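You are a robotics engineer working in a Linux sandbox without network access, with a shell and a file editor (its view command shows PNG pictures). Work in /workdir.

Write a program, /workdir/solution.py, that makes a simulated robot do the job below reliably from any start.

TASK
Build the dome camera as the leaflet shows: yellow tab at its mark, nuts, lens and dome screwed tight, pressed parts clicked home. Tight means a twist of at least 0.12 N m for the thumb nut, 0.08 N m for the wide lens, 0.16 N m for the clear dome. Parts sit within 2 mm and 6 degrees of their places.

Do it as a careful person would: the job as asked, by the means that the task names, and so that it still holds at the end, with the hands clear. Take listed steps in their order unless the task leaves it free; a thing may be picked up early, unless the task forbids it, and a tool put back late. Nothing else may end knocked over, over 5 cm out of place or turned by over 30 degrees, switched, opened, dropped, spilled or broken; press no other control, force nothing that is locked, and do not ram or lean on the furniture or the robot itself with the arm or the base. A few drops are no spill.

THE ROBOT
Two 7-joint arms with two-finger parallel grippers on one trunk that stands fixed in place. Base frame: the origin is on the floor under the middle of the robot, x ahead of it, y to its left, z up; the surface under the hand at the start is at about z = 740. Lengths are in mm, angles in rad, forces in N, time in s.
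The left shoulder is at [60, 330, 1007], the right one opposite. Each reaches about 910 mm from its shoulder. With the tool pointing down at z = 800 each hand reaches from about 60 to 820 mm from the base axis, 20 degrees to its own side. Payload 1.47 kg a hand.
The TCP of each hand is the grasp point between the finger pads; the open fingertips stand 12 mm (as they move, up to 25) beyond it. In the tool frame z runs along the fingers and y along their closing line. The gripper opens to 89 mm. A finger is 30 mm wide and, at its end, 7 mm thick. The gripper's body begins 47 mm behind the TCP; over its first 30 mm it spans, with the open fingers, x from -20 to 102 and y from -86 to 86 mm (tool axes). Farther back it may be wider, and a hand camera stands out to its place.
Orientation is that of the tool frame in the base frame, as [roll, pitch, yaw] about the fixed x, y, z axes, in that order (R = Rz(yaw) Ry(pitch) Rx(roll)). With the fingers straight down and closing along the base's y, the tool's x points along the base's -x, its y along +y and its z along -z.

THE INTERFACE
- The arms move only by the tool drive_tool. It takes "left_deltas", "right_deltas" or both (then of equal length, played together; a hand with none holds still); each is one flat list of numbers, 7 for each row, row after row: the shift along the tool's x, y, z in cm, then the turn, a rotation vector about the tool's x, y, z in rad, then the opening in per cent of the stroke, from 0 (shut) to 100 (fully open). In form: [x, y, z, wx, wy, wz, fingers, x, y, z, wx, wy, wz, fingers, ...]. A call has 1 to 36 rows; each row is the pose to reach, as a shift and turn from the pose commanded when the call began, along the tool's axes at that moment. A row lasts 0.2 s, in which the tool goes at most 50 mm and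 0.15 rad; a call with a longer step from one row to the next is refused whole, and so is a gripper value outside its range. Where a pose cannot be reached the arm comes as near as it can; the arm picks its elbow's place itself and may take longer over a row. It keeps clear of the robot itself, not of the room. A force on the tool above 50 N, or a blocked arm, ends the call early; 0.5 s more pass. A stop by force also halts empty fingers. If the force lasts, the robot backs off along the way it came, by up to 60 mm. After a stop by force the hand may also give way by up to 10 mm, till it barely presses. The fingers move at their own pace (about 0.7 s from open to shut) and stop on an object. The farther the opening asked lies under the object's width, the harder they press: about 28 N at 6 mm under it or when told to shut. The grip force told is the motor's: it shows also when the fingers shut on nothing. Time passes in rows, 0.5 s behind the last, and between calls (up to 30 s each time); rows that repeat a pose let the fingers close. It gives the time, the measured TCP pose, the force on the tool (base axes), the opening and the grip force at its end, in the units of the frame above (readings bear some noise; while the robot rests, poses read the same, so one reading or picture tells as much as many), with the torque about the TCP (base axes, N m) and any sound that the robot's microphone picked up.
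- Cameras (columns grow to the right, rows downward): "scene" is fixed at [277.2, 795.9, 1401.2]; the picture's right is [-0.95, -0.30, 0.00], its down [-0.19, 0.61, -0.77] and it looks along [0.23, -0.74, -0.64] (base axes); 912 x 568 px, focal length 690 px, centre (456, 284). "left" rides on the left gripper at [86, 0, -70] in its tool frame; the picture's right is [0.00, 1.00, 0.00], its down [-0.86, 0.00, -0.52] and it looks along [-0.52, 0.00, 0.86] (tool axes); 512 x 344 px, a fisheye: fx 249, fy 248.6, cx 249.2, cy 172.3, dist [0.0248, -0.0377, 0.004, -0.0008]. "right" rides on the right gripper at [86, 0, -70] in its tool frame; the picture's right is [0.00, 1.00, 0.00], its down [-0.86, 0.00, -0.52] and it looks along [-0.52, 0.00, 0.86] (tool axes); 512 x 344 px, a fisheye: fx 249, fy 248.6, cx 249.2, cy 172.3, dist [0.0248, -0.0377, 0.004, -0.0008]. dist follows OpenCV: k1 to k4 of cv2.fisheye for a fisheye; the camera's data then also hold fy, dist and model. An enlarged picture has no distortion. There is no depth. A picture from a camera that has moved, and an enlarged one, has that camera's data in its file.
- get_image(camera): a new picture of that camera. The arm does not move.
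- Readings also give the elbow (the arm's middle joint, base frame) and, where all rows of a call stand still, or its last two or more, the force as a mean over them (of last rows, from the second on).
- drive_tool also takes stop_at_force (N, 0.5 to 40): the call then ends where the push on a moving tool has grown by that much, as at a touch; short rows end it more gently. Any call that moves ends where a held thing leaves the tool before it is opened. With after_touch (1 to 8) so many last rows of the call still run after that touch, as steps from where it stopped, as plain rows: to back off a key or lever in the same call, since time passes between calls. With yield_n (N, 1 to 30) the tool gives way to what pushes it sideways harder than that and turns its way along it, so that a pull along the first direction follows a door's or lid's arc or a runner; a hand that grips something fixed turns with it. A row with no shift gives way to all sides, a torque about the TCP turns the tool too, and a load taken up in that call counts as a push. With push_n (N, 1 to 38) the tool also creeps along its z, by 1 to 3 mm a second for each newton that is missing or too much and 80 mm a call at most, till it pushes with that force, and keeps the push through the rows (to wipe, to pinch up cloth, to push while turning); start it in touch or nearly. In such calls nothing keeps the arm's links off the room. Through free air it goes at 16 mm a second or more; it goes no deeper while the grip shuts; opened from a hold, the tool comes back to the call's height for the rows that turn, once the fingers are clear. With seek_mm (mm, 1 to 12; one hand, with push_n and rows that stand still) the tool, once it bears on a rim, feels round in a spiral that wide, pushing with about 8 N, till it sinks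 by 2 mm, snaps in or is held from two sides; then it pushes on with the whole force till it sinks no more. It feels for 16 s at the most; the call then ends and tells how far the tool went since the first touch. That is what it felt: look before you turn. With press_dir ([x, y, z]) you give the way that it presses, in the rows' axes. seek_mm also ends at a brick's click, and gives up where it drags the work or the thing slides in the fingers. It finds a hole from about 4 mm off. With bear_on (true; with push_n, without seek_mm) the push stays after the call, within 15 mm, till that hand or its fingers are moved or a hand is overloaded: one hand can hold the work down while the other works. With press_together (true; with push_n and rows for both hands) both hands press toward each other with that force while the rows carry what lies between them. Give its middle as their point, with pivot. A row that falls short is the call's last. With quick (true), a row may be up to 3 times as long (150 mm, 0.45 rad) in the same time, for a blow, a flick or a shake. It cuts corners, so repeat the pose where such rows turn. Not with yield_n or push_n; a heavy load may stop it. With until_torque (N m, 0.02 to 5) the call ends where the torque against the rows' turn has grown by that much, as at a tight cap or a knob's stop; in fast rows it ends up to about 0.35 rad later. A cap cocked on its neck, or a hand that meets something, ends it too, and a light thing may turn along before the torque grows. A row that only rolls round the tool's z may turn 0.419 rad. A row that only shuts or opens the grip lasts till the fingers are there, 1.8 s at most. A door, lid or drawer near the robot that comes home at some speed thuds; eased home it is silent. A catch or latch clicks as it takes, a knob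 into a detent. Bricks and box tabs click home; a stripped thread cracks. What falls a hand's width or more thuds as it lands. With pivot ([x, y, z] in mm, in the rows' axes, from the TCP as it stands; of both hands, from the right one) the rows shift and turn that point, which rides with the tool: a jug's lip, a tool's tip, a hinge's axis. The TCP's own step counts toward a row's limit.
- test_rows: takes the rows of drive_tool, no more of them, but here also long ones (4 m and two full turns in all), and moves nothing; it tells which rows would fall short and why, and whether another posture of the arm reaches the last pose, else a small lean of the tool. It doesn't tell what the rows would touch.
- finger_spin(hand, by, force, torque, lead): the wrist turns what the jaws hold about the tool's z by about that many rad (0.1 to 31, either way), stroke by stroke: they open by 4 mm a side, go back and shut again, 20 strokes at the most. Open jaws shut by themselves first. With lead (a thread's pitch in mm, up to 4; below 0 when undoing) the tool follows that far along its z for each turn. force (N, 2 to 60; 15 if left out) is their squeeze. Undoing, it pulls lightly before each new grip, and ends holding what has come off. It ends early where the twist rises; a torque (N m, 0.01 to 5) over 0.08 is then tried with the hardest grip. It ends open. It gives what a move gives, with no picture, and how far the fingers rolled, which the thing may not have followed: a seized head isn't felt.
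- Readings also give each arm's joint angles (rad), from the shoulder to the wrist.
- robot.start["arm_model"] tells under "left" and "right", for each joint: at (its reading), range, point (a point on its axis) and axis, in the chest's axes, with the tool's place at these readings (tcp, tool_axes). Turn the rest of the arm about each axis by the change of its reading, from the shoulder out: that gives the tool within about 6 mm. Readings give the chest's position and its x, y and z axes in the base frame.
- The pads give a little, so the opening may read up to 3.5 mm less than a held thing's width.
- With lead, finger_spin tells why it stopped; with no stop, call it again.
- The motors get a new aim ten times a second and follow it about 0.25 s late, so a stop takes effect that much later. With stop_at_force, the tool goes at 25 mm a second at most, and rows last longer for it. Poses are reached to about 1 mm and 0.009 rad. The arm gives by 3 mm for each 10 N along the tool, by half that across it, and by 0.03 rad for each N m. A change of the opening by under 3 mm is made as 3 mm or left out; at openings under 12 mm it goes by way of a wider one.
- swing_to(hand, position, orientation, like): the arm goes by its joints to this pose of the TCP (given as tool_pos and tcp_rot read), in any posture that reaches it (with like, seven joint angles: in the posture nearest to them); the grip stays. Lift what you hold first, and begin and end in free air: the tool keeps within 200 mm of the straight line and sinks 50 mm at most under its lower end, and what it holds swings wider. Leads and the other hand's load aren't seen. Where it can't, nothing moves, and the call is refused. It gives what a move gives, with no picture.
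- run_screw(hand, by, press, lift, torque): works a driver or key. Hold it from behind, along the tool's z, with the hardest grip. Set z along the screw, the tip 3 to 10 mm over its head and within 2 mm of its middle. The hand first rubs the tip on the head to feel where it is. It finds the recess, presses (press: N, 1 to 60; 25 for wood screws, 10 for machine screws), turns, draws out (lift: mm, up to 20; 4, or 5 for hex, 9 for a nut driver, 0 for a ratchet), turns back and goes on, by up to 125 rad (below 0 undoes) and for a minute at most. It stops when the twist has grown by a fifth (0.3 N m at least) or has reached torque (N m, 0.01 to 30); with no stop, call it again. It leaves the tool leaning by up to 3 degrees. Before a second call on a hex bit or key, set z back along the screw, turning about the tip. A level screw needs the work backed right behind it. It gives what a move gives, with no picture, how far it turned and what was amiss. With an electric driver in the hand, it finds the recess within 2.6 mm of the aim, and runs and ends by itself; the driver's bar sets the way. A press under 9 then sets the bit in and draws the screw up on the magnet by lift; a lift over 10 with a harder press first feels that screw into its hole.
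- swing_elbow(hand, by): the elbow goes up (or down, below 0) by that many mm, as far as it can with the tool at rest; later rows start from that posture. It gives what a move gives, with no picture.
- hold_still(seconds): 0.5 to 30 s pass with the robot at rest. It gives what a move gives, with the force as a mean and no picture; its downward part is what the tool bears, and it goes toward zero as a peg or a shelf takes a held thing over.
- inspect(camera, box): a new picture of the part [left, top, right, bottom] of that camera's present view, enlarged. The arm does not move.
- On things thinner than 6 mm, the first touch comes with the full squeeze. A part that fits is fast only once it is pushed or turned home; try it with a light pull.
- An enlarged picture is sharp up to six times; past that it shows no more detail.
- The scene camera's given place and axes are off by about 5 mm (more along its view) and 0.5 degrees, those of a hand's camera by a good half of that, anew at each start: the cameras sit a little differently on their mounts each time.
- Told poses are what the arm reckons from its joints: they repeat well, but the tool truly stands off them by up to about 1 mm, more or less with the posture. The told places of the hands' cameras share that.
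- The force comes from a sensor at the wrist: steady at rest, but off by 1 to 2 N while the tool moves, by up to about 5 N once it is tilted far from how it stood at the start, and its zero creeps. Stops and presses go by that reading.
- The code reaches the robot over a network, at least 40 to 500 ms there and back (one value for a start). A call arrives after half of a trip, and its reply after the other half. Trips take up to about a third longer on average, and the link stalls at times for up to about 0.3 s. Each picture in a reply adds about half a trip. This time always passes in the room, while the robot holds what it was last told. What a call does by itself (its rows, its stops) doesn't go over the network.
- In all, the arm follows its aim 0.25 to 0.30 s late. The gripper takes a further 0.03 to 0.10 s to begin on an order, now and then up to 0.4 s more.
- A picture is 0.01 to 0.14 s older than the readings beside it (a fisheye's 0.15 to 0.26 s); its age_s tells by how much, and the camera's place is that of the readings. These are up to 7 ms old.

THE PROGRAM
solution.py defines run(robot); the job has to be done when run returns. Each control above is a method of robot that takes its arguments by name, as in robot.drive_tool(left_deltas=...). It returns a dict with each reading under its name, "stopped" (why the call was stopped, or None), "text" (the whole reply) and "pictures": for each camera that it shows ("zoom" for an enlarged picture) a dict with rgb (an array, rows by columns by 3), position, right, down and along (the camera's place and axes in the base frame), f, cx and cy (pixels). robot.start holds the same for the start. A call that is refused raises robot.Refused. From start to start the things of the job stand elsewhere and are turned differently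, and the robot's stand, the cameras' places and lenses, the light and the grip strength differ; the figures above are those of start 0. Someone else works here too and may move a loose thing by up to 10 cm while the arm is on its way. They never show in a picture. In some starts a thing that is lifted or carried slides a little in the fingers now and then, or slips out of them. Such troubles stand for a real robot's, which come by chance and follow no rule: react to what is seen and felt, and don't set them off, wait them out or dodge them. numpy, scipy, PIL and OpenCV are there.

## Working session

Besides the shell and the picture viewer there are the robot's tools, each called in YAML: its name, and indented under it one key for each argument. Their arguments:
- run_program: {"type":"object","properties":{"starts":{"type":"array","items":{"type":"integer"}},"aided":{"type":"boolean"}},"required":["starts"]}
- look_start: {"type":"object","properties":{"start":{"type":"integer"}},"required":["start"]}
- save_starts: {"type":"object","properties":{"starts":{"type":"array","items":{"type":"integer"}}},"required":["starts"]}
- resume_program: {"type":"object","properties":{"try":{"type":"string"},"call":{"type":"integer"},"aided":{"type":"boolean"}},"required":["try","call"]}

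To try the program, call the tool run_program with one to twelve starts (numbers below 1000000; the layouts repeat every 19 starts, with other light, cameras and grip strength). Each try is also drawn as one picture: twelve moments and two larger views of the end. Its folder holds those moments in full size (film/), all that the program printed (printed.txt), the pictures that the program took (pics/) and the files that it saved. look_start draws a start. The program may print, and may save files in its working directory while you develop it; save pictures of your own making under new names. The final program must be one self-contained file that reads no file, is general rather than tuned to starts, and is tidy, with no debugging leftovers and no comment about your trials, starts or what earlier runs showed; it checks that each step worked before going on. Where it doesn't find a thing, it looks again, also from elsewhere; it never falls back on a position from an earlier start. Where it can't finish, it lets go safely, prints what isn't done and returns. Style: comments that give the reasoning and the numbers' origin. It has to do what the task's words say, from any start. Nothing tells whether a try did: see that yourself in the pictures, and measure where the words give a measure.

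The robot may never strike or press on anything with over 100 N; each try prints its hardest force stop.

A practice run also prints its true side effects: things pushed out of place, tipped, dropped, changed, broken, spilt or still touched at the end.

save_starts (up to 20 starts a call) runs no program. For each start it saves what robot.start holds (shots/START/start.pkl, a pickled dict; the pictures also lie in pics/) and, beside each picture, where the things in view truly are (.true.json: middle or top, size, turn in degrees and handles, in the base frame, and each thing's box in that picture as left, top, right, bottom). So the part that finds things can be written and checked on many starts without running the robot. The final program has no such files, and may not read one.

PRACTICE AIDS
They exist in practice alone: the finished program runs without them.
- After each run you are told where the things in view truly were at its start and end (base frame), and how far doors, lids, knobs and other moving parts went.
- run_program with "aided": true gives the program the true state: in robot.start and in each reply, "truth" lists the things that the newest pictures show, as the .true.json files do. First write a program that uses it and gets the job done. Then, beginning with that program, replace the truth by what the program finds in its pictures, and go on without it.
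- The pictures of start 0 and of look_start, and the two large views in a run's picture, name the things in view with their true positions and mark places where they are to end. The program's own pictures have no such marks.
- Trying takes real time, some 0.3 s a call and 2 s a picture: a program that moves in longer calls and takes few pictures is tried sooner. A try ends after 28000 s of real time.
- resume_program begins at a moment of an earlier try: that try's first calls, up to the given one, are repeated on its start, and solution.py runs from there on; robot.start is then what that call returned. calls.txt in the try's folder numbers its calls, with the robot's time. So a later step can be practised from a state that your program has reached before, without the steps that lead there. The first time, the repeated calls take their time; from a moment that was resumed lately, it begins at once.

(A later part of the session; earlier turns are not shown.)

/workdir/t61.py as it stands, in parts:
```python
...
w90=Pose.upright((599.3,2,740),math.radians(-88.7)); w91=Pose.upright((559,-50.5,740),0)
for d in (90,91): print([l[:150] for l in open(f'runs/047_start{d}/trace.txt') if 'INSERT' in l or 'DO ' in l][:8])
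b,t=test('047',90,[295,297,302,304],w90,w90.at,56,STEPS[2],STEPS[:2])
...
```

run_program:
  starts: [92,93,94,95,96,97,98,99,100,101,102,103]

```text
start 92: the program ran to its end; ended at 2311 s after 1158 calls; force stops 0; side effects: none; picture: runs/050_start92/film.png
truly, at the start (base frame, mm): camera base middle [590.0, -86.0, 752.0], turned -178.0 degrees; spacer sleeve middle [609.0, 137.0, 753.0], turned -10.0 degrees; spacer sleeve middle [454.0, 22.0, 745.0], turned -110.0 degrees; spacer sleeve middle [704.0, 214.0, 753.0], turned -27.0 degrees; round board middle [508.0, 146.0, 763.0], turned -102.0 degrees; drying capsule middle [550.0, 403.0, 747.0], turned -104.0 degrees; light seal middle [429.0, -128.0, 745.0], turned 141.0 degrees; dome liner middle [602.0, -255.0, 760.0], turned -166.0 degrees; thumb nut middle [661.0, -2.0, 746.0], turned -74.0 degrees; thumb nut middle [654.0, 195.0, 754.0], turned 138.0 degrees; thumb nut middle [566.0, 224.0, 754.0], turned 100.0 degrees; microphone middle [713.0, 26.0, 747.0], turned -159.0 degrees; radio card middle [455.0, -24.0, 743.0], turned -28.0 degrees; night module middle [715.0, 112.0, 758.0], turned -16.0 degrees; infrared ring middle [704.0, -113.0, 747.0], turned 158.0 degrees; wide lens middle [448.0, -349.0, 746.0], turned -1.0 degrees
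truly, at the end (base frame, mm): camera base middle [556.0, -37.0, 752.0], turned 7.0 degrees; spacer sleeve middle [530.0, -64.0, 749.0], turned 163.0 degrees; spacer sleeve middle [589.0, -57.0, 749.0], turned 74.0 degrees; spacer sleeve middle [553.0, 1.0, 749.0], turned 124.0 degrees; round board middle [557.0, -37.0, 770.0], turned 7.0 degrees; drying capsule middle [587.0, -17.0, 764.0], turned -128.0 degrees; light seal middle [557.0, -37.0, 798.0], turned 141.0 degrees; dome liner middle [557.0, -36.0, 793.0], turned -145.0 degrees; thumb nut middle [589.0, -56.0, 763.0], turned 129.0 degrees; thumb nut middle [529.0, -63.0, 763.0], turned 47.0 degrees; thumb nut middle [552.0, 1.0, 763.0], turned -108.0 degrees; microphone middle [524.0, -24.0, 764.0], turned -143.0 degrees; radio card middle [561.0, -73.0, 764.0], turned -174.0 degrees; night module middle [557.0, -37.0, 791.0], turned 7.0 degrees; infrared ring middle [557.0, -37.0, 793.0], turned 163.0 degrees; wide lens middle [557.0, -37.0, 800.0], turned -16.0 degrees
spacer sleeve: the spacer sleeve is not where it was
The dome camera is built.

start 93: the program ran to its end; ended at 2156 s after 1099 calls; force stops 0; side effects: none; picture: runs/050_start93/film.png
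truly, at the start (base frame, mm): camera base middle [520.0, -7.0, 752.0], turned 82.0 degrees; spacer sleeve middle [420.0, 322.0, 753.0], turned -118.0 degrees; spacer sleeve middle [665.0, 157.0, 745.0], turned -122.0 degrees; spacer sleeve middle [496.0, 179.0, 753.0], turned -153.0 degrees; round board middle [540.0, 334.0, 763.0], turned -69.0 degrees; drying capsule middle [667.0, 219.0, 747.0], turned -175.0 degrees; light seal middle [484.0, -341.0, 753.0], turned -114.0 degrees; dome liner middle [515.0, -188.0, 760.0], turned -90.0 degrees; thumb nut middle [485.0, 85.0, 746.0], turned -38.0 degrees; thumb nut middle [535.0, 167.0, 754.0], turned -61.0 degrees; thumb nut middle [436.0, 281.0, 754.0], turned -89.0 degrees; microphone middle [286.0, 300.0, 747.0], turned -7.0 degrees; radio card middle [400.0, 214.0, 751.0], turned 146.0 degrees; night module middle [622.0, -91.0, 750.0], turned 3.0 degrees; infrared ring middle [351.0, -65.0, 747.0], turned -35.0 degrees; wide lens middle [332.0, -186.0, 746.0], turned -61.0 degrees
truly, at the end (base frame, mm): camera base middle [542.0, -10.0, 752.0], turned 98.0 degrees; spacer sleeve middle [505.0, -16.0, 749.0], turned -154.0 degrees; spacer sleeve middle [562.0, 23.0, 749.0], turned -154.0 degrees; spacer sleeve middle [570.0, -36.0, 749.0], turned -155.0 degrees; round board middle [542.0, -10.0, 770.0], turned 98.0 degrees; drying capsule middle [521.0, 19.0, 764.0], turned 177.0 degrees; light seal middle [542.0, -10.0, 798.0], turned -81.0 degrees; dome liner middle [542.0, -10.0, 793.0], turned -84.0 degrees; thumb nut middle [504.0, -16.0, 763.0], turned -175.0 degrees; thumb nut middle [561.0, 23.0, 763.0], turned 48.0 degrees; thumb nut middle [570.0, -37.0, 763.0], turned -105.0 degrees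; microphone middle [530.0, -44.0, 764.0], turned -59.0 degrees; radio card middle [578.0, -5.0, 764.0], turned -82.0 degrees; night module middle [542.0, -10.0, 791.0], turned 99.0 degrees; infrared ring middle [542.0, -10.0, 793.0], turned -46.0 degrees; wide lens middle [542.0, -10.0, 800.0], turned -54.0 degrees
thumb nut: the fingers do not get round the part
The dome camera is built.

start 94: the program ran to its end; ended at 1915 s after 1008 calls; force stops 0; side effects: none; picture: runs/050_start94/film.png
truly, at the start (base frame, mm): camera base middle [573.0, -20.0, 752.0], turned -85.0 degrees; spacer sleeve middle [476.0, 245.0, 753.0], turned 157.0 degrees; spacer sleeve middle [454.0, 307.0, 753.0], turned 34.0 degrees; spacer sleeve middle [378.0, 109.0, 745.0], turned -47.0 degrees; round board middle [593.0, 349.0, 763.0], turned 103.0 degrees; drying capsule middle [502.0, 144.0, 755.0], turned -89.0 degrees; light seal middle [374.0, -131.0, 745.0], turned 99.0 degrees; dome liner middle [503.0, -181.0, 760.0], turned 86.0 degrees; thumb nut middle [478.0, 10.0, 746.0], turned 108.0 degrees; thumb nut middle [578.0, 176.0, 754.0], turned -75.0 degrees; thumb nut middle [614.0, 242.0, 754.0], turned 14.0 degrees; microphone middle [412.0, 47.0, 747.0], turned -172.0 degrees; radio card middle [477.0, -39.0, 743.0], turned -43.0 degrees; night module middle [674.0, 43.0, 750.0], turned 38.0 degrees; infrared ring middle [376.0, -58.0, 747.0], turned -130.0 degrees; wide lens middle [365.0, -272.0, 746.0], turned 124.0 degrees
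truly, at the end (base frame, mm): camera base middle [571.0, 0.0, 752.0], turned 87.0 degrees; spacer sleeve middle [594.0, -31.0, 749.0], turned -60.0 degrees; spacer sleeve middle [596.0, 29.0, 749.0], turned 161.0 degrees; spacer sleeve middle [534.0, 2.0, 749.0], turned 107.0 degrees; round board middle [571.0, 0.0, 770.0], turned 87.0 degrees; drying capsule middle [556.0, 32.0, 764.0], turned -92.0 degrees; light seal middle [571.0, 0.0, 798.0], turned -150.0 degrees; dome liner middle [571.0, 0.0, 793.0], turned 97.0 degrees; thumb nut middle [533.0, 1.0, 763.0], turned -1.0 degrees; thumb nut middle [593.0, -31.0, 763.0], turned -79.0 degrees; thumb nut middle [596.0, 29.0, 763.0], turned 84.0 degrees; microphone middle [553.0, -31.0, 764.0], turned -159.0 degrees; radio card middle [607.0, -2.0, 764.0], turned -93.0 degrees; night module middle [571.0, 0.0, 791.0], turned 86.0 degrees; infrared ring middle [571.0, 0.0, 793.0], turned -123.0 degrees; wide lens middle [571.0, 0.0, 800.0], turned 112.0 degrees
The dome camera is built.

start 95: the program ran to its end; ended at 3465 s after 1701 calls; force stops 1, the hardest at 50 N; side effects: none; picture: runs/050_start95/film.png
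truly, at the start (base frame, mm): camera base middle [524.0, 42.0, 752.0], turned 129.0 degrees; spacer sleeve middle [506.0, 176.0, 745.0], turned 43.0 degrees; spacer sleeve middle [659.0, 41.0, 745.0], turned -25.0 degrees; spacer sleeve middle [386.0, 10.0, 745.0], turned 13.0 degrees; round board middle [599.0, 287.0, 763.0], turned -118.0 degrees; drying capsule middle [526.0, 372.0, 755.0], turned -29.0 degrees; light seal middle [414.0, -163.0, 753.0], turned 93.0 degrees; dome liner middle [622.0, -171.0, 760.0], turned 62.0 degrees; thumb nut middle [561.0, 206.0, 754.0], turned -130.0 degrees; thumb nut middle [486.0, 292.0, 754.0], turned -104.0 degrees; thumb nut middle [512.0, 319.0, 754.0], turned 47.0 degrees; microphone middle [512.0, 436.0, 755.0], turned 136.0 degrees; radio card middle [477.0, 399.0, 751.0], turned 153.0 degrees; night module middle [720.0, 67.0, 750.0], turned -51.0 degrees; infrared ring middle [511.0, -159.0, 755.0], turned 153.0 degrees; wide lens middle [408.0, -251.0, 754.0], turned -1.0 degrees
truly, at the end (base frame, mm): camera base middle [501.0, 106.0, 752.0], turned 97.0 degrees; spacer sleeve middle [521.0, 138.0, 749.0], turned 16.0 degrees; spacer sleeve middle [463.0, 102.0, 749.0], turned -22.0 degrees; round board middle [501.0, 106.0, 770.0], turned 96.0 degrees; drying capsule middle [481.0, 136.0, 764.0], turned -43.0 degrees; light seal middle [501.0, 106.0, 798.0], turned 114.0 degrees; dome liner middle [500.0, 106.0, 793.0], turned 100.0 degrees; thumb nut middle [463.0, 102.0, 763.0], turned 102.0 degrees; thumb nut middle [520.0, 138.0, 763.0], turned 3.0 degrees; thumb nut middle [527.0, 79.0, 763.0], turned 24.0 degrees; microphone middle [488.0, 72.0, 764.0], turned 112.0 degrees; radio card middle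 [537.0, 110.0, 764.0], turned -84.0 degrees; night module middle [501.0, 106.0, 791.0], turned 97.0 degrees; infrared ring middle [501.0, 106.0, 793.0], turned 178.0 degrees; wide lens middle [501.0, 106.0, 800.0], turned 22.0 degrees; camera shell middle [501.0, 106.0, 765.0], turned 135.0 degrees
thumb nut: the base with its board is not where it was
thumb nut: the fingers do not get round the part
drying capsule: the left hand was stopped on its way: stopped in row 9 (left hand): the held thing left the tool; the commanded pose is now the measured one
night module: the night module has slid in the fingers
night module: the night module is turned another way than it seemed
light seal: the right hand was stopped on its way: stopped in row 5 (right hand): the held thing left the tool; the commanded pose is now the measured one
light seal: the light seal has slid in the fingers
housing: the right hand was stopped on its way: stopped in row 5 (right hand): the held thing left the tool; the commanded pose is now the measured one
The dome camera is built.

start 96: the program ran to its end; ended at 2948 s after 1324 calls; force stops 0; side effects: none; picture: runs/050_start96/film.png
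truly, at the start (base frame, mm): camera base middle [586.0, -43.0, 752.0], turned -1.0 degrees; spacer sleeve middle [709.0, 426.0, 745.0], turned 154.0 degrees; spacer sleeve middle [670.0, -84.0, 745.0], turned -105.0 degrees; spacer sleeve middle [580.0, 199.0, 753.0], turned 70.0 degrees; round board middle [667.0, 303.0, 763.0], turned 63.0 degrees; drying capsule middle [715.0, -36.0, 747.0], turned -45.0 degrees; light seal middle [411.0, -247.0, 745.0], turned -98.0 degrees; dome liner middle [449.0, -50.0, 752.0], turned 105.0 degrees; thumb nut middle [623.0, 153.0, 754.0], turned -1.0 degrees; thumb nut middle [548.0, 185.0, 754.0], turned -90.0 degrees; thumb nut middle [651.0, 202.0, 754.0], turned -73.0 degrees; microphone middle [488.0, 428.0, 747.0], turned 12.0 degrees; radio card middle [462.0, 33.0, 743.0], turned 54.0 degrees; night module middle [718.0, 152.0, 758.0], turned 25.0 degrees; infrared ring middle [597.0, -200.0, 755.0], turned -120.0 degrees; wide lens middle [492.0, -225.0, 754.0], turned 106.0 degrees
truly, at the end (base frame, mm): camera base middle [570.0, -45.0, 752.0], turned 76.0 degrees; spacer sleeve middle [600.0, -21.0, 749.0], turned -39.0 degrees; spacer sleeve middle [586.0, -80.0, 749.0], turned 115.0 degrees; round board middle [570.0, -45.0, 770.0], turned 77.0 degrees; light seal middle [570.0, -45.0, 798.0], turned -83.0 degrees; dome liner middle [570.0, -45.0, 793.0], turned 103.0 degrees; thumb nut middle [600.0, -22.0, 763.0], turned -146.0 degrees; thumb nut middle [533.0, -36.0, 763.0], turned 120.0 degrees; thumb nut middle [586.0, -80.0, 763.0], turned -97.0 degrees; microphone middle [547.0, -72.0, 764.0], turned -46.0 degrees; radio card middle [605.0, -53.0, 764.0], turned -103.0 degrees; night module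 middle [570.0, -45.0, 791.0], turned 76.0 degrees; infrared ring middle [570.0, -45.0, 793.0], turned -116.0 degrees; wide lens middle [570.0, -45.0, 800.0], turned 103.0 degrees; camera shell middle [570.0, -45.0, 765.0], turned 171.0 degrees; clear dome middle [570.0, -45.0, 800.0], turned -91.0 degrees
The dome camera is built.

start 97: the program ran to its end; ended at 4600 s after 2056 calls; force stops 0; side effects: none; picture: runs/050_start97/film.png
truly, at the start (base frame, mm): camera base middle [517.0, 21.0, 752.0], turned -90.0 degrees; spacer sleeve middle [598.0, 31.0, 745.0], turned 163.0 degrees; spacer sleeve middle [480.0, 163.0, 753.0], turned 140.0 degrees; spacer sleeve middle [530.0, 402.0, 753.0], turned -23.0 degrees; round board middle [503.0, 309.0, 763.0], turned -103.0 degrees; drying capsule middle [384.0, 261.0, 755.0], turned -103.0 degrees; light seal middle [247.0, -44.0, 745.0], turned 104.0 degrees; dome liner middle [359.0, -284.0, 760.0], turned -72.0 degrees; thumb nut middle [418.0, 38.0, 746.0], turned 147.0 degrees; thumb nut middle [507.0, 215.0, 754.0], turned -176.0 degrees; thumb nut middle [417.0, 294.0, 754.0], turned -90.0 degrees; microphone middle [282.0, 406.0, 747.0], turned 66.0 degrees; radio card middle [371.0, 14.0, 743.0], turned -148.0 degrees; night module middle [396.0, 86.0, 750.0], turned -44.0 degrees; infrared ring middle [299.0, 42.0, 747.0], turned 23.0 degrees; wide lens middle [256.0, -210.0, 746.0], turned -28.0 degrees
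truly, at the end (base frame, mm): camera base middle [520.0, 22.0, 752.0], turned 93.0 degrees; spacer sleeve middle [546.0, -7.0, 749.0], turned -20.0 degrees; spacer sleeve middle [542.0, 53.0, 749.0], turned -79.0 degrees; spacer sleeve middle [483.0, 20.0, 749.0], turned 117.0 degrees; round board middle [521.0, 22.0, 770.0], turned 93.0 degrees; drying capsule middle [502.0, 53.0, 764.0], turned -112.0 degrees; light seal middle [520.0, 21.0, 798.0], turned 139.0 degrees; dome liner middle [359.0, -284.0, 760.0], turned -72.0 degrees; thumb nut middle [545.0, -6.0, 763.0], turned -127.0 degrees; thumb nut middle [482.0, 20.0, 763.0], turned -123.0 degrees; thumb nut middle [541.0, 53.0, 763.0], turned -3.0 degrees; microphone middle [506.0, -11.0, 764.0], turned -36.0 degrees; radio card middle [556.0, 24.0, 764.0], turned -87.0 degrees; night module middle [521.0, 22.0, 791.0], turned 94.0 degrees; infrared ring middle [521.0, 22.0, 793.0], turned -6.0 degrees; wide lens middle [521.0, 22.0, 800.0], turned -80.0 degrees
thumb nut: the fingers do not get round the part
thumb nut: the left hand was stopped on its way: stopped in row 12 (left hand): the held thing left the tool; the commanded pose is now the measured one
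housing: the right hand was stopped on its way: stopped in row 19 (right hand): the held thing left the tool; the commanded pose is now the measured one
housing: no housing is to be seen
housing: no housing is to be seen
housing: no housing is to be seen
housing: no housing is to be seen
housing: no housing is to be seen
housing: no housing is to be seen
housing: no housing is to be seen
Not done: housing, dome liner, clear dome

start 98: the program ran to its end; ended at 2279 s after 1090 calls; force stops 0; side effects: none; picture: runs/050_start98/film.png
truly, at the start (base frame, mm): camera base middle [577.0, -60.0, 752.0], turned 17.0 degrees; spacer sleeve middle [413.0, 79.0, 745.0], turned -15.0 degrees; spacer sleeve middle [461.0, 87.0, 753.0], turned 44.0 degrees; spacer sleeve middle [624.0, 291.0, 753.0], turned -169.0 degrees; round board middle [662.0, 199.0, 763.0], turned 34.0 degrees; drying capsule middle [525.0, 367.0, 747.0], turned -18.0 degrees; light seal middle [430.0, -76.0, 745.0], turned 42.0 degrees; dome liner middle [565.0, -399.0, 760.0], turned 57.0 degrees; thumb nut middle [668.0, 97.0, 754.0], turned 121.0 degrees; thumb nut middle [546.0, 149.0, 754.0], turned 171.0 degrees; thumb nut middle [561.0, 183.0, 754.0], turned 149.0 degrees; microphone middle [412.0, -19.0, 747.0], turned 100.0 degrees; radio card middle [413.0, 232.0, 743.0], turned -135.0 degrees; night module middle [563.0, 239.0, 758.0], turned -178.0 degrees; infrared ring middle [412.0, -242.0, 747.0], turned 108.0 degrees; wide lens middle [415.0, -349.0, 746.0], turned -121.0 degrees
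truly, at the end (base frame, mm): camera base middle [556.0, -34.0, 752.0], turned 74.0 degrees; spacer sleeve middle [571.0, -70.0, 749.0], turned 7.0 degrees; spacer sleeve middle [587.0, -12.0, 749.0], turned -107.0 degrees; spacer sleeve middle [520.0, -24.0, 749.0], turned -134.0 degrees; round board middle [556.0, -35.0, 770.0], turned 74.0 degrees; drying capsule middle [548.0, 1.0, 764.0], turned -37.0 degrees; light seal middle [555.0, -34.0, 798.0], turned 58.0 degrees; dome liner middle [555.0, -34.0, 793.0], turned 99.0 degrees; thumb nut middle [519.0, -24.0, 763.0], turned -19.0 degrees; thumb nut middle [586.0, -12.0, 763.0], turned -103.0 degrees; thumb nut middle [570.0, -70.0, 763.0], turned 133.0 degrees; microphone middle [531.0, -61.0, 764.0], turned 129.0 degrees; radio card middle [590.0, -44.0, 764.0], turned -106.0 degrees; night module middle [556.0, -35.0, 791.0], turned 74.0 degrees; infrared ring middle [556.0, -35.0, 793.0], turned 135.0 degrees; wide lens middle [556.0, -35.0, 800.0], turned -75.0 degrees
The dome camera is built.

start 99: the program ran to its end; ended at 5196 s after 2522 calls; force stops 0; side effects: none; picture: runs/050_start99/film.png
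truly, at the start (base frame, mm): camera base middle [632.0, -99.0, 752.0], turned -98.0 degrees; spacer sleeve middle [413.0, 284.0, 745.0], turned -43.0 degrees; spacer sleeve middle [490.0, 185.0, 753.0], turned -118.0 degrees; spacer sleeve middle [704.0, -9.0, 745.0], turned -177.0 degrees; round board middle [692.0, 223.0, 763.0], turned -129.0 degrees; drying capsule middle [551.0, 147.0, 755.0], turned 77.0 degrees; light seal middle [545.0, -224.0, 753.0], turned -143.0 degrees; dome liner middle [510.0, -120.0, 752.0], turned -29.0 degrees; thumb nut middle [490.0, -40.0, 746.0], turned -111.0 degrees; thumb nut middle [627.0, 122.0, 754.0], turned 70.0 degrees; thumb nut middle [595.0, 193.0, 754.0], turned 0.0 degrees; microphone middle [602.0, -5.0, 747.0], turned 2.0 degrees; radio card middle [766.0, -164.0, 743.0], turned -75.0 degrees; night module middle [499.0, 248.0, 758.0], turned -97.0 degrees; infrared ring middle [467.0, -244.0, 755.0], turned -88.0 degrees; wide lens middle [477.0, -353.0, 754.0], turned -59.0 degrees
truly, at the end (base frame, mm): camera base middle [585.0, -73.0, 752.0], turned 109.0 degrees; spacer sleeve middle [548.0, -85.0, 749.0], turned 161.0 degrees; spacer sleeve middle [569.0, -45.0, 750.0], turned 62.0 degrees; spacer sleeve middle [599.0, -38.0, 749.0], turned 82.0 degrees; round board middle [586.0, -74.0, 770.0], turned 108.0 degrees; drying capsule middle [560.0, -49.0, 764.0], turned 86.0 degrees; light seal middle [586.0, -75.0, 798.0], turned -16.0 degrees; dome liner middle [586.0, -74.0, 793.0], turned -15.0 degrees; thumb nut middle [549.0, -86.0, 763.0], turned -68.0 degrees; thumb nut middle [617.0, -94.0, 763.0], turned -143.0 degrees; thumb nut middle [598.0, -38.0, 764.0], turned 27.0 degrees;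 microphone middle [580.0, -110.0, 764.0], turned 153.0 degrees; radio card middle [620.0, -63.0, 764.0], turned -70.0 degrees; night module middle [586.0, -75.0, 791.0], turned 110.0 degrees; infrared ring middle [586.0, -75.0, 793.0], turned -75.0 degrees; wide lens middle [586.0, -75.0, 800.0], turned -75.0 degrees
board: the left hand was stopped on its way: stopped in row 7 (left hand): the held thing left the tool; the commanded pose is now the measured one
board: the board is turned another way than it seemed
thumb nut: the base with its board is not where it was
thumb nut: the thumb nut does not go in
thumb nut: the fingers do not get round the part
thumb nut: the thumb nut is not in its place
thumb nut: the base with its board is not where it was
night module: the night module has slid in the fingers
night module: the night module is turned another way than it seemed
light seal: the light seal has slid in the fingers
light seal: the right hand was stopped on its way: stopped in row 5 (right hand): the held thing left the tool; the commanded pose is now the measured one
The dome camera is built.

start 100: the program ran to its end; ended at 3259 s after 1537 calls; force stops 0; side effects: none; picture: runs/050_start100/film.png
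truly, at the start (base frame, mm): camera base middle [433.0, -72.0, 752.0], turned -170.0 degrees; spacer sleeve middle [576.0, -89.0, 745.0], turned -100.0 degrees; spacer sleeve middle [261.0, 314.0, 745.0], turned -31.0 degrees; spacer sleeve middle [251.0, 156.0, 745.0], turned 109.0 degrees; round board middle [490.0, 256.0, 763.0], turned -177.0 degrees; drying capsule middle [257.0, 274.0, 747.0], turned 20.0 degrees; light seal middle [567.0, -133.0, 745.0], turned -170.0 degrees; dome liner middle [315.0, -146.0, 752.0], turned -160.0 degrees; thumb nut middle [550.0, 3.0, 746.0], turned 125.0 degrees; thumb nut middle [424.0, 153.0, 754.0], turned -64.0 degrees; thumb nut middle [503.0, 176.0, 754.0], turned -162.0 degrees; microphone middle [420.0, 370.0, 747.0], turned 85.0 degrees; radio card middle [533.0, -47.0, 743.0], turned 125.0 degrees; night module middle [498.0, 95.0, 758.0], turned -54.0 degrees; infrared ring middle [359.0, -253.0, 755.0], turned 7.0 degrees; wide lens middle [240.0, -345.0, 746.0], turned 143.0 degrees
truly, at the end (base frame, mm): camera base middle [448.0, -29.0, 752.0], turned 64.0 degrees; spacer sleeve middle [415.0, -12.0, 749.0], turned 131.0 degrees; spacer sleeve middle [483.0, -13.0, 749.0], turned -72.0 degrees; spacer sleeve middle [457.0, -66.0, 749.0], turned -20.0 degrees; round board middle [448.0, -29.0, 770.0], turned 64.0 degrees; drying capsule middle [448.0, 7.0, 764.0], turned 128.0 degrees; light seal middle [449.0, -29.0, 798.0], turned -140.0 degrees; dome liner middle [448.0, -29.0, 793.0], turned -164.0 degrees; thumb nut middle [414.0, -12.0, 763.0], turned 67.0 degrees; thumb nut middle [483.0, -13.0, 763.0], turned 21.0 degrees; thumb nut middle [456.0, -66.0, 763.0], turned 174.0 degrees;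 microphone middle [419.0, -50.0, 764.0], turned 43.0 degrees; radio card middle [481.0, -45.0, 764.0], turned -117.0 degrees; night module middle [448.0, -29.0, 791.0], turned 64.0 degrees; infrared ring middle [448.0, -29.0, 793.0], turned 23.0 degrees; wide lens middle [448.0, -29.0, 800.0], turned -84.0 degrees
thumb nut: the fingers do not get round the part
night module: the night module does not go in
night module: the night module is turned another way than it seemed
housing: the right hand was stopped on its way: stopped in row 20 (right hand): the held thing left the tool; the commanded pose is now the measured one
The dome camera is built.

start 101: the program ran to its end; ended at 2417 s after 1236 calls; force stops 0; side effects: none; picture: runs/050_start101/film.png
truly, at the start (base frame, mm): camera base middle [534.0, -89.0, 752.0], turned 177.0 degrees; spacer sleeve middle [518.0, 0.0, 745.0], turned 58.0 degrees; spacer sleeve middle [663.0, 19.0, 745.0], turned 41.0 degrees; spacer sleeve middle [671.0, -24.0, 745.0], turned 150.0 degrees; round board middle [687.0, 245.0, 763.0], turned -166.0 degrees; drying capsule middle [480.0, 237.0, 747.0], turned 78.0 degrees; light seal middle [595.0, -400.0, 753.0], turned 18.0 degrees; dome liner middle [681.0, -213.0, 760.0], turned 127.0 degrees; thumb nut middle [562.0, 121.0, 754.0], turned -85.0 degrees; thumb nut middle [584.0, 194.0, 754.0], turned 17.0 degrees; thumb nut middle [542.0, 291.0, 754.0], turned -65.0 degrees; microphone middle [507.0, 158.0, 755.0], turned -4.0 degrees; radio card middle [727.0, -86.0, 743.0], turned 51.0 degrees; night module middle [778.0, -91.0, 750.0], turned 70.0 degrees; infrared ring middle [598.0, -322.0, 755.0], turned -87.0 degrees; wide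 lens middle [468.0, -296.0, 746.0], turned -141.0 degrees
truly, at the end (base frame, mm): camera base middle [526.0, -55.0, 752.0], turned 63.0 degrees; spacer sleeve middle [561.0, -39.0, 749.0], turned -102.0 degrees; round board middle [526.0, -55.0, 770.0], turned 63.0 degrees; drying capsule middle [526.0, -19.0, 764.0], turned 36.0 degrees; light seal middle [526.0, -55.0, 798.0], turned 71.0 degrees; dome liner middle [526.0, -55.0, 793.0], turned 158.0 degrees; thumb nut middle [492.0, -37.0, 763.0], turned -142.0 degrees; thumb nut middle [533.0, -92.0, 763.0], turned -19.0 degrees; thumb nut middle [561.0, -39.0, 763.0], turned -16.0 degrees; microphone middle [497.0, -76.0, 764.0], turned -92.0 degrees; radio card middle [558.0, -72.0, 764.0], turned -117.0 degrees; night module middle [526.0, -55.0, 791.0], turned 63.0 degrees; infrared ring middle [526.0, -55.0, 793.0], turned -70.0 degrees; wide lens middle [526.0, -55.0, 800.0], turned 139.0 degrees; camera shell middle [526.0, -55.0, 765.0], turned 169.0 degrees; clear dome middle [526.0, -55.0, 800.0], turned 18.0 degrees
thumb nut: the thumb nut stands 4 mm too high
light seal: the right hand was stopped on its way: stopped in row 10 (right hand): the held thing left the tool; the commanded pose is now the measured one
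The dome camera is built.

start 102: the program ran to its end; ended at 2157 s after 1111 calls; force stops 0; side effects: none; picture: runs/050_start102/film.png
truly, at the start (base frame, mm): camera base middle [518.0, 4.0, 752.0], turned 91.0 degrees; spacer sleeve middle [475.0, 91.0, 745.0], turned -41.0 degrees; spacer sleeve middle [367.0, 284.0, 753.0], turned -95.0 degrees; spacer sleeve middle [489.0, 225.0, 753.0], turned -19.0 degrees; round board middle [529.0, 312.0, 763.0], turned -108.0 degrees; drying capsule middle [656.0, 455.0, 747.0], turned 62.0 degrees; light seal middle [475.0, -307.0, 753.0], turned 165.0 degrees; dome liner middle [307.0, -135.0, 752.0], turned -111.0 degrees; thumb nut middle [427.0, 230.0, 754.0], turned -128.0 degrees; thumb nut middle [433.0, 281.0, 754.0], turned 135.0 degrees; thumb nut middle [417.0, 324.0, 754.0], turned 65.0 degrees; microphone middle [440.0, 476.0, 747.0], turned 122.0 degrees; radio card middle [321.0, 111.0, 743.0], turned 145.0 degrees; night module middle [370.0, 7.0, 750.0], turned -56.0 degrees; infrared ring middle [457.0, -159.0, 755.0], turned -178.0 degrees; wide lens middle [428.0, -235.0, 754.0], turned -91.0 degrees
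truly, at the end (base frame, mm): camera base middle [530.0, 9.0, 752.0], turned 112.0 degrees; spacer sleeve middle [563.0, -11.0, 749.0], turned -38.0 degrees; spacer sleeve middle [541.0, 45.0, 749.0], turned 146.0 degrees; spacer sleeve middle [495.0, -5.0, 749.0], turned -30.0 degrees; round board middle [530.0, 8.0, 770.0], turned 111.0 degrees; light seal middle [530.0, 8.0, 798.0], turned -153.0 degrees; dome liner middle [530.0, 9.0, 793.0], turned -108.0 degrees; thumb nut middle [494.0, -6.0, 763.0], turned 112.0 degrees; thumb nut middle [540.0, 45.0, 763.0], turned -133.0 degrees; thumb nut middle [562.0, -11.0, 763.0], turned 68.0 degrees; microphone middle [526.0, -27.0, 764.0], turned 84.0 degrees; radio card middle [564.0, 22.0, 764.0], turned -68.0 degrees; night module middle [530.0, 8.0, 791.0], turned 112.0 degrees; infrared ring middle [530.0, 8.0, 793.0], turned -178.0 degrees; wide lens middle [530.0, 8.0, 800.0], turned -82.0 degrees; camera shell middle [530.0, 9.0, 765.0], turned -21.0 degrees
thumb nut: the fingers do not get round the part
The dome camera is built.

start 103: the program ran to its end; ended at 2025 s after 1028 calls; force stops 0; side effects: none; picture: runs/050_start103/film.png
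truly, at the start (base frame, mm): camera base middle [626.0, 67.0, 752.0], turned 149.0 degrees; spacer sleeve middle [470.0, 444.0, 753.0], turned -157.0 degrees; spacer sleeve middle [581.0, 290.0, 753.0], turned 162.0 degrees; spacer sleeve middle [659.0, 216.0, 753.0], turned 126.0 degrees; round board middle [672.0, 385.0, 763.0], turned 154.0 degrees; drying capsule middle [807.0, 284.0, 747.0], turned 113.0 degrees; light seal middle [446.0, 22.0, 745.0], turned 46.0 degrees; dome liner middle [512.0, -226.0, 760.0], turned 70.0 degrees; thumb nut middle [607.0, 258.0, 754.0], turned -13.0 degrees; thumb nut middle [541.0, 330.0, 754.0], turned -178.0 degrees; thumb nut middle [534.0, 450.0, 754.0], turned -6.0 degrees; microphone middle [502.0, 250.0, 755.0], turned 147.0 degrees; radio card middle [413.0, 390.0, 743.0], turned 91.0 degrees; night module middle [699.0, 273.0, 758.0], turned 119.0 degrees; infrared ring middle [471.0, 100.0, 747.0], turned 89.0 degrees; wide lens middle [509.0, -139.0, 754.0], turned -64.0 degrees
truly, at the end (base frame, mm): camera base middle [572.0, 49.0, 752.0], turned 90.0 degrees; spacer sleeve middle [596.0, 79.0, 749.0], turned 111.0 degrees; spacer sleeve middle [535.0, 49.0, 749.0], turned 67.0 degrees; spacer sleeve middle [596.0, 19.0, 749.0], turned 141.0 degrees; round board middle [572.0, 49.0, 770.0], turned 90.0 degrees; drying capsule middle [555.0, 81.0, 764.0], turned 69.0 degrees; light seal middle [572.0, 49.0, 798.0], turned 44.0 degrees; dome liner middle [572.0, 49.0, 793.0], turned 101.0 degrees; thumb nut middle [595.0, 20.0, 763.0], turned -36.0 degrees; thumb nut middle [534.0, 49.0, 763.0], turned 27.0 degrees; thumb nut middle [595.0, 79.0, 763.0], turned -103.0 degrees; microphone middle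 [556.0, 17.0, 764.0], turned 134.0 degrees; radio card middle [608.0, 49.0, 764.0], turned -89.0 degrees; night module middle [572.0, 49.0, 791.0], turned 90.0 degrees; infrared ring middle [572.0, 49.0, 793.0], turned 74.0 degrees; wide lens middle [572.0, 49.0, 800.0], turned -58.0 degrees
The dome camera is built.
```

```bash
cd /workdir; grep -n "TROUBLE\|HUNT" runs/050_start{93,95,100,102,101}/trace.txt | sed 's#runs/050_start##; s#/trace.txt##' | cut -c1-190; for s in 93 102; do grep -B16 -m1 "TROUBLE close_on" runs/050_start$s/trace.txt | cut -c1-200; echo; done
```

```text
93:244: 160  328.6      TROUBLE close_on the fingers do not get round the part
93:307: 220  465.0    HUNT thumb nut  [213, 215, 218, 220] levels [748] at [435.98 281.83 753.75] axis [0. 0. 1.] lean 0 sup 0.54 None cpu 6
93:319: 233  497.4    HUNT thumb nut  [224, 226, 228, 233] levels [748] at [534.46 167.48 753.75] axis [0. 0. 1.] lean 0 sup 0.55 None cpu 6
93:333: 248  532.2    HUNT thumb nut  [239, 241, 246, 248] levels [740] at [550.46  89.59 745.75] axis [0. 0. 1.] lean 0 sup 0.63 None cpu 5
95:331: 229  483.5     TROUBLE find_work the base with its board is not where it was
95:788: 534 1083.7      TROUBLE close_on the fingers do not get round the part
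95:857: 600 1234.5    HUNT thumb nut  [591, 593, 595, 600] levels [748] at [567.15 245.5  753.75] axis [0. 0. 1.] lean 0 sup 0.58 None cpu 5
95:1201: 795 1627.7   TROUBLE do the left hand was stopped on its way: stopped in row 9 (left hand): the held thing left the tool; the commanded pose is now the measured one
95:1264: 855 1769.0    HUNT drying capsule  [848, 850, 852, 855] levels [748] at [504.84 262.11 754.5 ] axis [0. 0. 1.] lean 0 sup 0.65 None cpu 4
95:1442: 944 1940.6    TROUBLE find_load the night module has slid in the fingers
95:1517:1011 2083.3    HUNT night module  [1002, 1004, 1009, 1011] levels [740] at [590.89  12.18 754.12] axis [0.17 0.36 0.92] lean 23 sup 0.50 None cpu 3
95:1556:1040 2147.5    HUNT night module  [1031, 1033, 1035, 1040] levels [740] at [595.61  10.47 753.25] axis [-0.07 -0.29  0.96] lean 17 sup 0.53 None cpu 4
95:1595:1069 2215.9    HUNT night module  [1060, 1062, 1067, 1069] levels [740] at [593.18  10.58 750.  ] axis [0. 0. 1.] lean 0 sup 0.48 None cpu 4
95:1618:1076 2234.9    TROUBLE pick the night module is turned another way than it seemed
95:1871:1230 2532.3   TROUBLE do the right hand was stopped on its way: stopped in row 5 (right hand): the held thing left the tool; the commanded pose is now the measured one
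95:1946:1302 2690.4    HUNT light seal  [1296, 1298, 1300, 1302] levels [748] at [ 413.53 -158.06  753.  ] axis [0. 0. 1.] lean 0 sup 0.78 None cpu 6
95:1964:1311 2720.4    TROUBLE find_load the light seal has slid in the fingers
95:2047:1386 2883.1    HUNT light seal  [1380, 1382, 1384, 1386] levels [748] at [ 414.31 -159.13  753.  ] axis [0. 0. 1.] lean 0 sup 0.78 None cpu 4
95:2118:1427 2961.4   TROUBLE do the right hand was stopped on its way: stopped in row 5 (right hand): the held thing left the tool; the commanded pose is now the measured one
95:2186:1492 3092.1    HUNT housing  [1480, 1485, 1487, 1492] levels [748] at [ 585.65 -307.25  768.5 ] axis [0. 0. 1.] lean 0 sup 0.84 None cpu 4
100:495: 319  694.9      TROUBLE close_on the fingers do not get round the part
100:562: 383  852.2    HUNT thumb nut  [376, 378, 380, 383] levels [748] at [503.52 174.64 753.75] axis [0. 0. 1.] lean 0 sup 0.64 None cpu 5
100:570: 392  880.0    HUNT thumb nut  [386, 388, 390, 392] levels [748] at [466.32 212.08 753.75] axis [0. 0. 1.] lean 0 sup 0.64 None cpu 5
100:1527: 981 2024.4   TROUBLE do the night module does not go in
100:1606:1052 2181.6    HUNT night module  [1043, 1045, 1047, 1052] levels [748] at [497.74  93.24 758.  ] axis [0. 0. 1.] lean 0 sup 0.57 None cpu 3
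100:1629:1059 2200.8    TROUBLE pick the night module is turned another way than it seemed
100:1960:1256 2608.9   TROUBLE do the right hand was stopped on its way: stopped in row 20 (right hand): the held thing left the tool; the commanded pose is now the measured one
100:2052:1355 2841.7    HUNT housing  [1349, 1351, 1353, 1355] levels [740, 756] at [403.15 -89.51 777.22] axis [-0.16 -0.28  0.95] lean 19 sup 0.39 None cpu 16
100:2059:1364 2879.3    HUNT housing  [1358, 1360, 1362, 1364] levels [740] at [400.79 -90.92 781.55] axis [-0.26 -0.32  0.91] lean 24 sup 0.76 None cpu 21
100:2096:1391 2957.7    HUNT housing  [1379, 1383, 1387, 1391] levels [748] at [410.24 140.69 768.5 ] axis [0. 0. 1.] lean 0 sup 0.87 None cpu 5
102:245: 161  331.6      TROUBLE close_on the fingers do not get round the part
102:310: 223  469.1    HUNT thumb nut  [217, 219, 221, 223] levels [748] at [427.7  229.62 753.75] axis [0. 0. 1.] lean 0 sup 0.55 None cpu 5
102:318: 232  495.3    HUNT thumb nut  [226, 228, 230, 232] levels [748] at [472.41 335.89 753.75] axis [0. 0. 1.] lean 0 sup 0.57 None cpu 5
102:326: 241  521.8    HUNT thumb nut  [235, 237, 239, 241] levels [748] at [417.77 324.02 753.75] axis [0. 0. 1.] lean 0 sup 0.58 None cpu 4
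101:686: 454  901.1   TROUBLE do the thumb nut stands 4 mm too high
101:1579:1000 1956.9   TROUBLE do the right hand was stopped on its way: stopped in row 10 (right hand): the held thing left the tool; the commanded pose is now the measured one
101:1643:1061 2090.6    HUNT light seal  [1054, 1056, 1059, 1061] levels [748] at [ 582.7 -355.   753. ] axis [0. 0. 1.] lean 0 sup 0.78 None cpu 5
 149  308.2    . L 2 [520.3  -5.3 842.4] y0.46 l0.00 w-1.79 s0.26 g23.2/0 [ 0.1  0.2 -0.1]   
 150  309.7    . SWING left [ 0.08  0.56  0.65  1.77 -0.41  0.95 -1.79] -> [ 0.6   0.47  0.03  1.78 -0.02  0.89 -2.04] want [ 0.63  0.5   0.    1.79  0.    0.86 -2.05] [-0.4 -0.4 -0.1]  
 151  310.8    . L 2 [521.2  -5.3 827.1] y0.46 l0.00 w-2.04 s0.01 g23.2/0 [-0.1  0.   0.1]   
 152  316.1    . L 23 [493.5  66.4 826.3] y-2.93 l0.00 w0.61 s-0.15 g23.2/0 [ 0.2  0.2 -0.1]   
 153  319.1    . L 12 [482.8  93.9 827.7] y-1.83 l0.00 w1.62 s-0.21 g23.2/0 [ 0.6  0.4 -0.2]   
 154  320.2    . L 2 [483.2  94.5 836.8] y-1.83 l0.00 w1.63 s-0.19 g23.2/0 [0.4 0.6 0.1]   
 155  322.0    . SWING left [ 1.17  0.29 -0.68  2.15  0.26  0.78  1.63] -> [ 0.52  0.23 -0.01  2.16  0.01  0.76  1.81] want [0.51 0.25 0.   2.17 0.   0.73 1.82] [0.1 0.3 0.1]  
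 156  323.0    . L 2 [482.7  93.1 827.2] y-1.83 l0.00 w1.82 s-0.00 g23.2/0 [ 0.5  0.6 -0.1]   
 157  323.0     FIT thumb nut view 157 [484.48  85.31 739.84] yaw -105.0 lean 0.000 sup 0.96 n 135 moved [ 3.42 -1.05 -0.02] -0.0 
 157  323.0    GRASP Plan(1.0 left thumb nut[481.  86. 740.] y-1.83 held[-8.    0.   27.88] lean0.00 -> (array([549.15,  19.64, 761.55]), -1.95)) [484.48  85.31 739.84] y-105.0
 157  323.0     CLOSE_ON left [486.55  93.03 767.72] y75.0 15
 158  324.3      . L 2 [487.   93.1 827.4] y-1.83 l0.01 w1.82 s0.00 g23.2/0 [-0.4  0.3  0.2]   
 158  324.3      LOWER [486.55  93.03 767.72] y75.0 5
 159  327.6       . L 13 [486.3  93.3 768.1] y-1.83 l0.01 w1.80 s-0.02 g23.2/0 [ 0.5 -0.1 -0.4] stop_=4  
 159  327.6      = lower 0.383
 160  328.6      . L 1 [486.2  93.3 768.1] y-1.83 l0.01 w1.80 s-0.01 g0.0/21 [ 0.7 -0.1 -0.6]   
 160  328.6      TROUBLE close_on the fingers do not get round the part

 151  313.3    . L 22 [518.1   2.8 800.8] y1.26 l0.00 w-1.07 s0.19 g31.6/28 [-0.8 -0.5  0. ]   
 152  314.3    . L 1 [518.1   2.7 800.8] y1.26 l0.00 w-1.07 s0.19 g40.8/0 [-0.2  0.   0. ]   
 153  315.7    . L 4 [518.3   3.9 826.3] y1.26 l0.00 w-1.08 s0.18 g40.8/0 [-0.3 -0.1  0.1]   
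 154  315.7     FIT base with its board view 154 [518.28   3.44 739.92] yaw -43.6 lean 0.001 sup 0.76 n 322 moved [-0.07  0.17 -0.37] 4.2 
 154  315.7   PICK Plan(1.0 left thumb nut[433. 282. 748.] y-1.57 held[-8.    0.   27.88] lean0.00 -> (array([544.15,  30.58, 761.92]), -1.88))
 155  322.7    . L 23 [447.4 244.5 827.2] y-2.12 l0.00 w1.23 s-0.00 g22.8/0 [-0.4 -0.1  0. ]   
 156  325.0    . L 8 [433.5 289.8 826.9] y-1.57 l0.00 w1.68 s0.00 g22.8/0 [-0.3 -0.2 -0.2]   
 157  325.0     FIT thumb nut view 157 [433.46 280.84 748.01] yaw -90.0 lean 0.000 sup 0.99 n 135 moved [ 0.21 -1.32  0.13] -0.0 
 157  325.0    GRASP Plan(1.0 left thumb nut[433. 282. 748.] y-1.57 held[-8.    0.   27.88] lean0.00 -> (array([544.15,  30.58, 761.92]), -1.88)) [433.46 280.84 748.01] y-90.0
 157  325.0     CLOSE_ON left [433.46 288.84 775.89] y90.0 15
 158  326.3      . L 2 [434.4 288.9 827. ] y-1.57 l0.00 w1.68 s-0.00 g22.8/0 [-0.3 -0.1 -0.2]   
 158  326.3      LOWER [433.46 288.84 775.89] y90.0 5
 159  329.3       . L 12 [432.2 289.1 775.4] y-1.57 l0.00 w1.69 s0.01 g22.8/0 [-0.3 -0.1  0. ] stop_=4  
 159  329.3      = lower -0.485
 160  330.5      . L 3 [433.9 288.8 776.5] y-1.57 l0.01 w1.69 s0.01 g22.8/0 [-0.2 -0.1 -0.1]   
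 161  331.6      . L 1 [434.  288.9 776.4] y-1.57 l0.00 w1.67 s-0.01 g0.0/23 [-0.4 -0.1 -0.1]   
 161  331.6      TROUBLE close_on the fingers do not get round the part
```

```bash
cd /workdir && grep -n "TROUBLE\|HUNT\|LEARN" runs/050_start97/trace.txt | cut -c1-200 | sed -n 1,40p
```

```text
41:  55   76.4   LEARN 12 missing [] work (array([517.07,  21.63, 740.22]), -1.58) leaflet [(np.float64(640.0), 0.0)] trays 2
243: 159  317.4      TROUBLE close_on the fingers do not get round the part
281: 206  392.3   LEARN 12 missing [] work (array([517.11,  22.75, 739.47]), -0.84) leaflet [(np.float64(639.0), 0.0)] trays 2
306: 219  445.1    HUNT thumb nut  [212, 214, 216, 219] levels [748] at [417.69 294.34 753.75] axis [0. 0. 1.] lean 0 sup 0.57 None cpu 6
314: 228  472.4    HUNT thumb nut  [222, 224, 226, 228] levels [740] at [418.74  38.42 745.75] axis [0. 0. 1.] lean 0 sup 0.65 None cpu 5
323: 238  498.9    HUNT thumb nut  [231, 233, 235, 238] levels [748] at [505.8  293.82 753.75] axis [0. 0. 1.] lean 0 sup 0.59 None cpu 5
338: 244  519.1   TROUBLE do the left hand was stopped on its way: stopped in row 12 (left hand): the held thing left the tool; the commanded pose is now the measured one
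374: 289  590.3   LEARN 12 missing [] work (array([517.4 ,  22.78, 739.66]), -0.84) leaflet [(np.float64(639.0), 0.0)] trays 2
398: 301  643.9    HUNT thumb nut  [295, 297, 299, 301] levels [748] at [417.93 294.27 753.75] axis [0. 0. 1.] lean 0 sup 0.59 None cpu 5
407: 311  672.1    HUNT thumb nut  [305, 307, 309, 311] levels [740] at [418.88  38.6  745.75] axis [0. 0. 1.] lean 0 sup 0.65 None cpu 5
416: 321  698.5    HUNT thumb nut  [314, 316, 319, 321] levels [748] at [507.69 195.22 755.74] axis [ 0.84 -0.54  0.02] lean 89 sup 0.47 None cpu 5
456: 351  770.6    HUNT thumb nut  [345, 347, 349, 351] levels [748] at [ 417.46 -107.47  753.75] axis [0. 0. 1.] lean 0 sup 0.61 None cpu 6
1666:1093 2147.2   TROUBLE do the right hand was stopped on its way: stopped in row 19 (right hand): the held thing left the tool; the commanded pose is now the measured one
1699:1135 2218.8   LEARN 12 missing ['housing', 'base with its board'] work None leaflet [(np.float64(639.0), 0.0)] trays 2
1731:1177 2297.3   LEARN 24 missing ['housing', 'base with its board'] work None leaflet [(np.float64(640.0), 0.0)] trays 2
1747:1193 2347.9    HUNT housing  [1184, 1186, 1191, 1193] levels [757, 744, 749, 754] at [501.64  -4.01 788.26] axis [-0.19 -0.08  0.98] lean 12 sup 0.33 None cpu 17
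1762:1210 2397.1    HUNT housing  [1203, 1205, 1208, 1210] levels [748, 740, 757] at [489.89 -12.32 784.42] axis [ 0.01 -0.13  0.99] lean 8 sup 0.37 None cpu 34
1773:1223 2454.8    HUNT housing  [1214, 1216, 1218, 1223] levels [740, 757, 744, 749, 754] at [495.68 -10.97 782.11] axis [-0.04 -0.08  1.  ] lean 5 sup 0.35 None cpu 45
1783:1230 2499.8     TROUBLE find_work the base with its housing is not where it was
1784:1230 2499.8   TROUBLE do no housing is to be seen
1818:1273 2566.7   LEARN 12 missing ['housing', 'base with its board'] work None leaflet [(np.float64(639.0), 0.0)] trays 2
1848:1313 2643.3   LEARN 24 missing ['housing', 'base with its board'] work None leaflet [(np.float64(640.0), 0.0)] trays 2
1858:1323 2690.8    HUNT housing  [1317, 1319, 1321, 1323] levels [757, 744, 749, 754] at [505.96  -0.86 781.73] axis [-0.08 -0.    1.  ] lean 5 sup 0.33 None cpu 19
1875:1342 2741.2    HUNT housing  [1333, 1335, 1337, 1342] levels [748, 740, 757] at [502.21  -1.41 787.85] axis [-0.16  0.11  0.98] lean 11 sup 0.37 None cpu 34
1886:1355 2799.2    HUNT housing  [1346, 1348, 1350, 1355] levels [740, 757, 744, 749, 754] at [496.97 -11.35 782.52] axis [-0.1 -0.   1. ] lean 6 sup 0.32 None cpu 48
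1896:1362 2844.3     TROUBLE find_work the base with its housing is not where it was
1897:1362 2844.3   TROUBLE do no housing is to be seen
1932:1406 2913.1   LEARN 12 missing ['housing', 'base with its board'] work None leaflet [(np.float64(639.0), 0.01)] trays 2
1963:1447 2992.4   LEARN 24 missing ['housing', 'base with its board'] work None leaflet [(np.float64(640.0), 0.01)] trays 2
1973:1457 3038.2    HUNT housing  [1451, 1453, 1455, 1457] levels [757, 744, 749, 754] at [505.73  -0.64 781.67] axis [-0.08 -0.01  1.  ] lean 5 sup 0.32 None cpu 18
1988:1474 3085.6    HUNT housing  [1467, 1469, 1472, 1474] levels [748, 740, 757] at [489.69 -12.03 784.09] axis [ 0.02 -0.12  0.99] lean 7 sup 0.36 None cpu 37
1999:1487 3143.3    HUNT housing  [1478, 1480, 1482, 1487] levels [740, 757, 744, 749, 754] at [496.54 -11.69 781.15] axis [-0.07 -0.02  1.  ] lean 4 sup 0.32 None cpu 44
2009:1494 3188.2     TROUBLE find_work the base with its housing is not where it was
2010:1494 3188.2   TROUBLE do no housing is to be seen
2044:1537 3255.1   LEARN 12 missing ['housing', 'base with its board'] work None leaflet [(np.float64(639.0), 0.0)] trays 2
2074:1577 3331.6   LEARN 24 missing ['housing', 'base with its board'] work None leaflet [(np.float64(639.0), 0.01)] trays 2
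2084:1587 3375.6    HUNT housing  [1581, 1583, 1585, 1587] levels [757, 744, 749, 754] at [501.61  -4.08 788.26] axis [-0.18 -0.09  0.98] lean 12 sup 0.34 None cpu 19
2101:1606 3426.2    HUNT housing  [1597, 1599, 1601, 1606] levels [740, 757] at [502.27  -2.17 788.04] axis [-0.2   0.03  0.98] lean 12 sup 0.37 None cpu 21
2112:1619 3474.9    HUNT housing  [1610, 1612, 1614, 1619] levels [740, 757, 744, 749, 754] at [496.39 -11.93 782.25] axis [-0.08 -0.05  1.  ] lean 5 sup 0.33 None cpu 47
2122:1626 3519.7     TROUBLE find_work the base with its housing is not where it was
```

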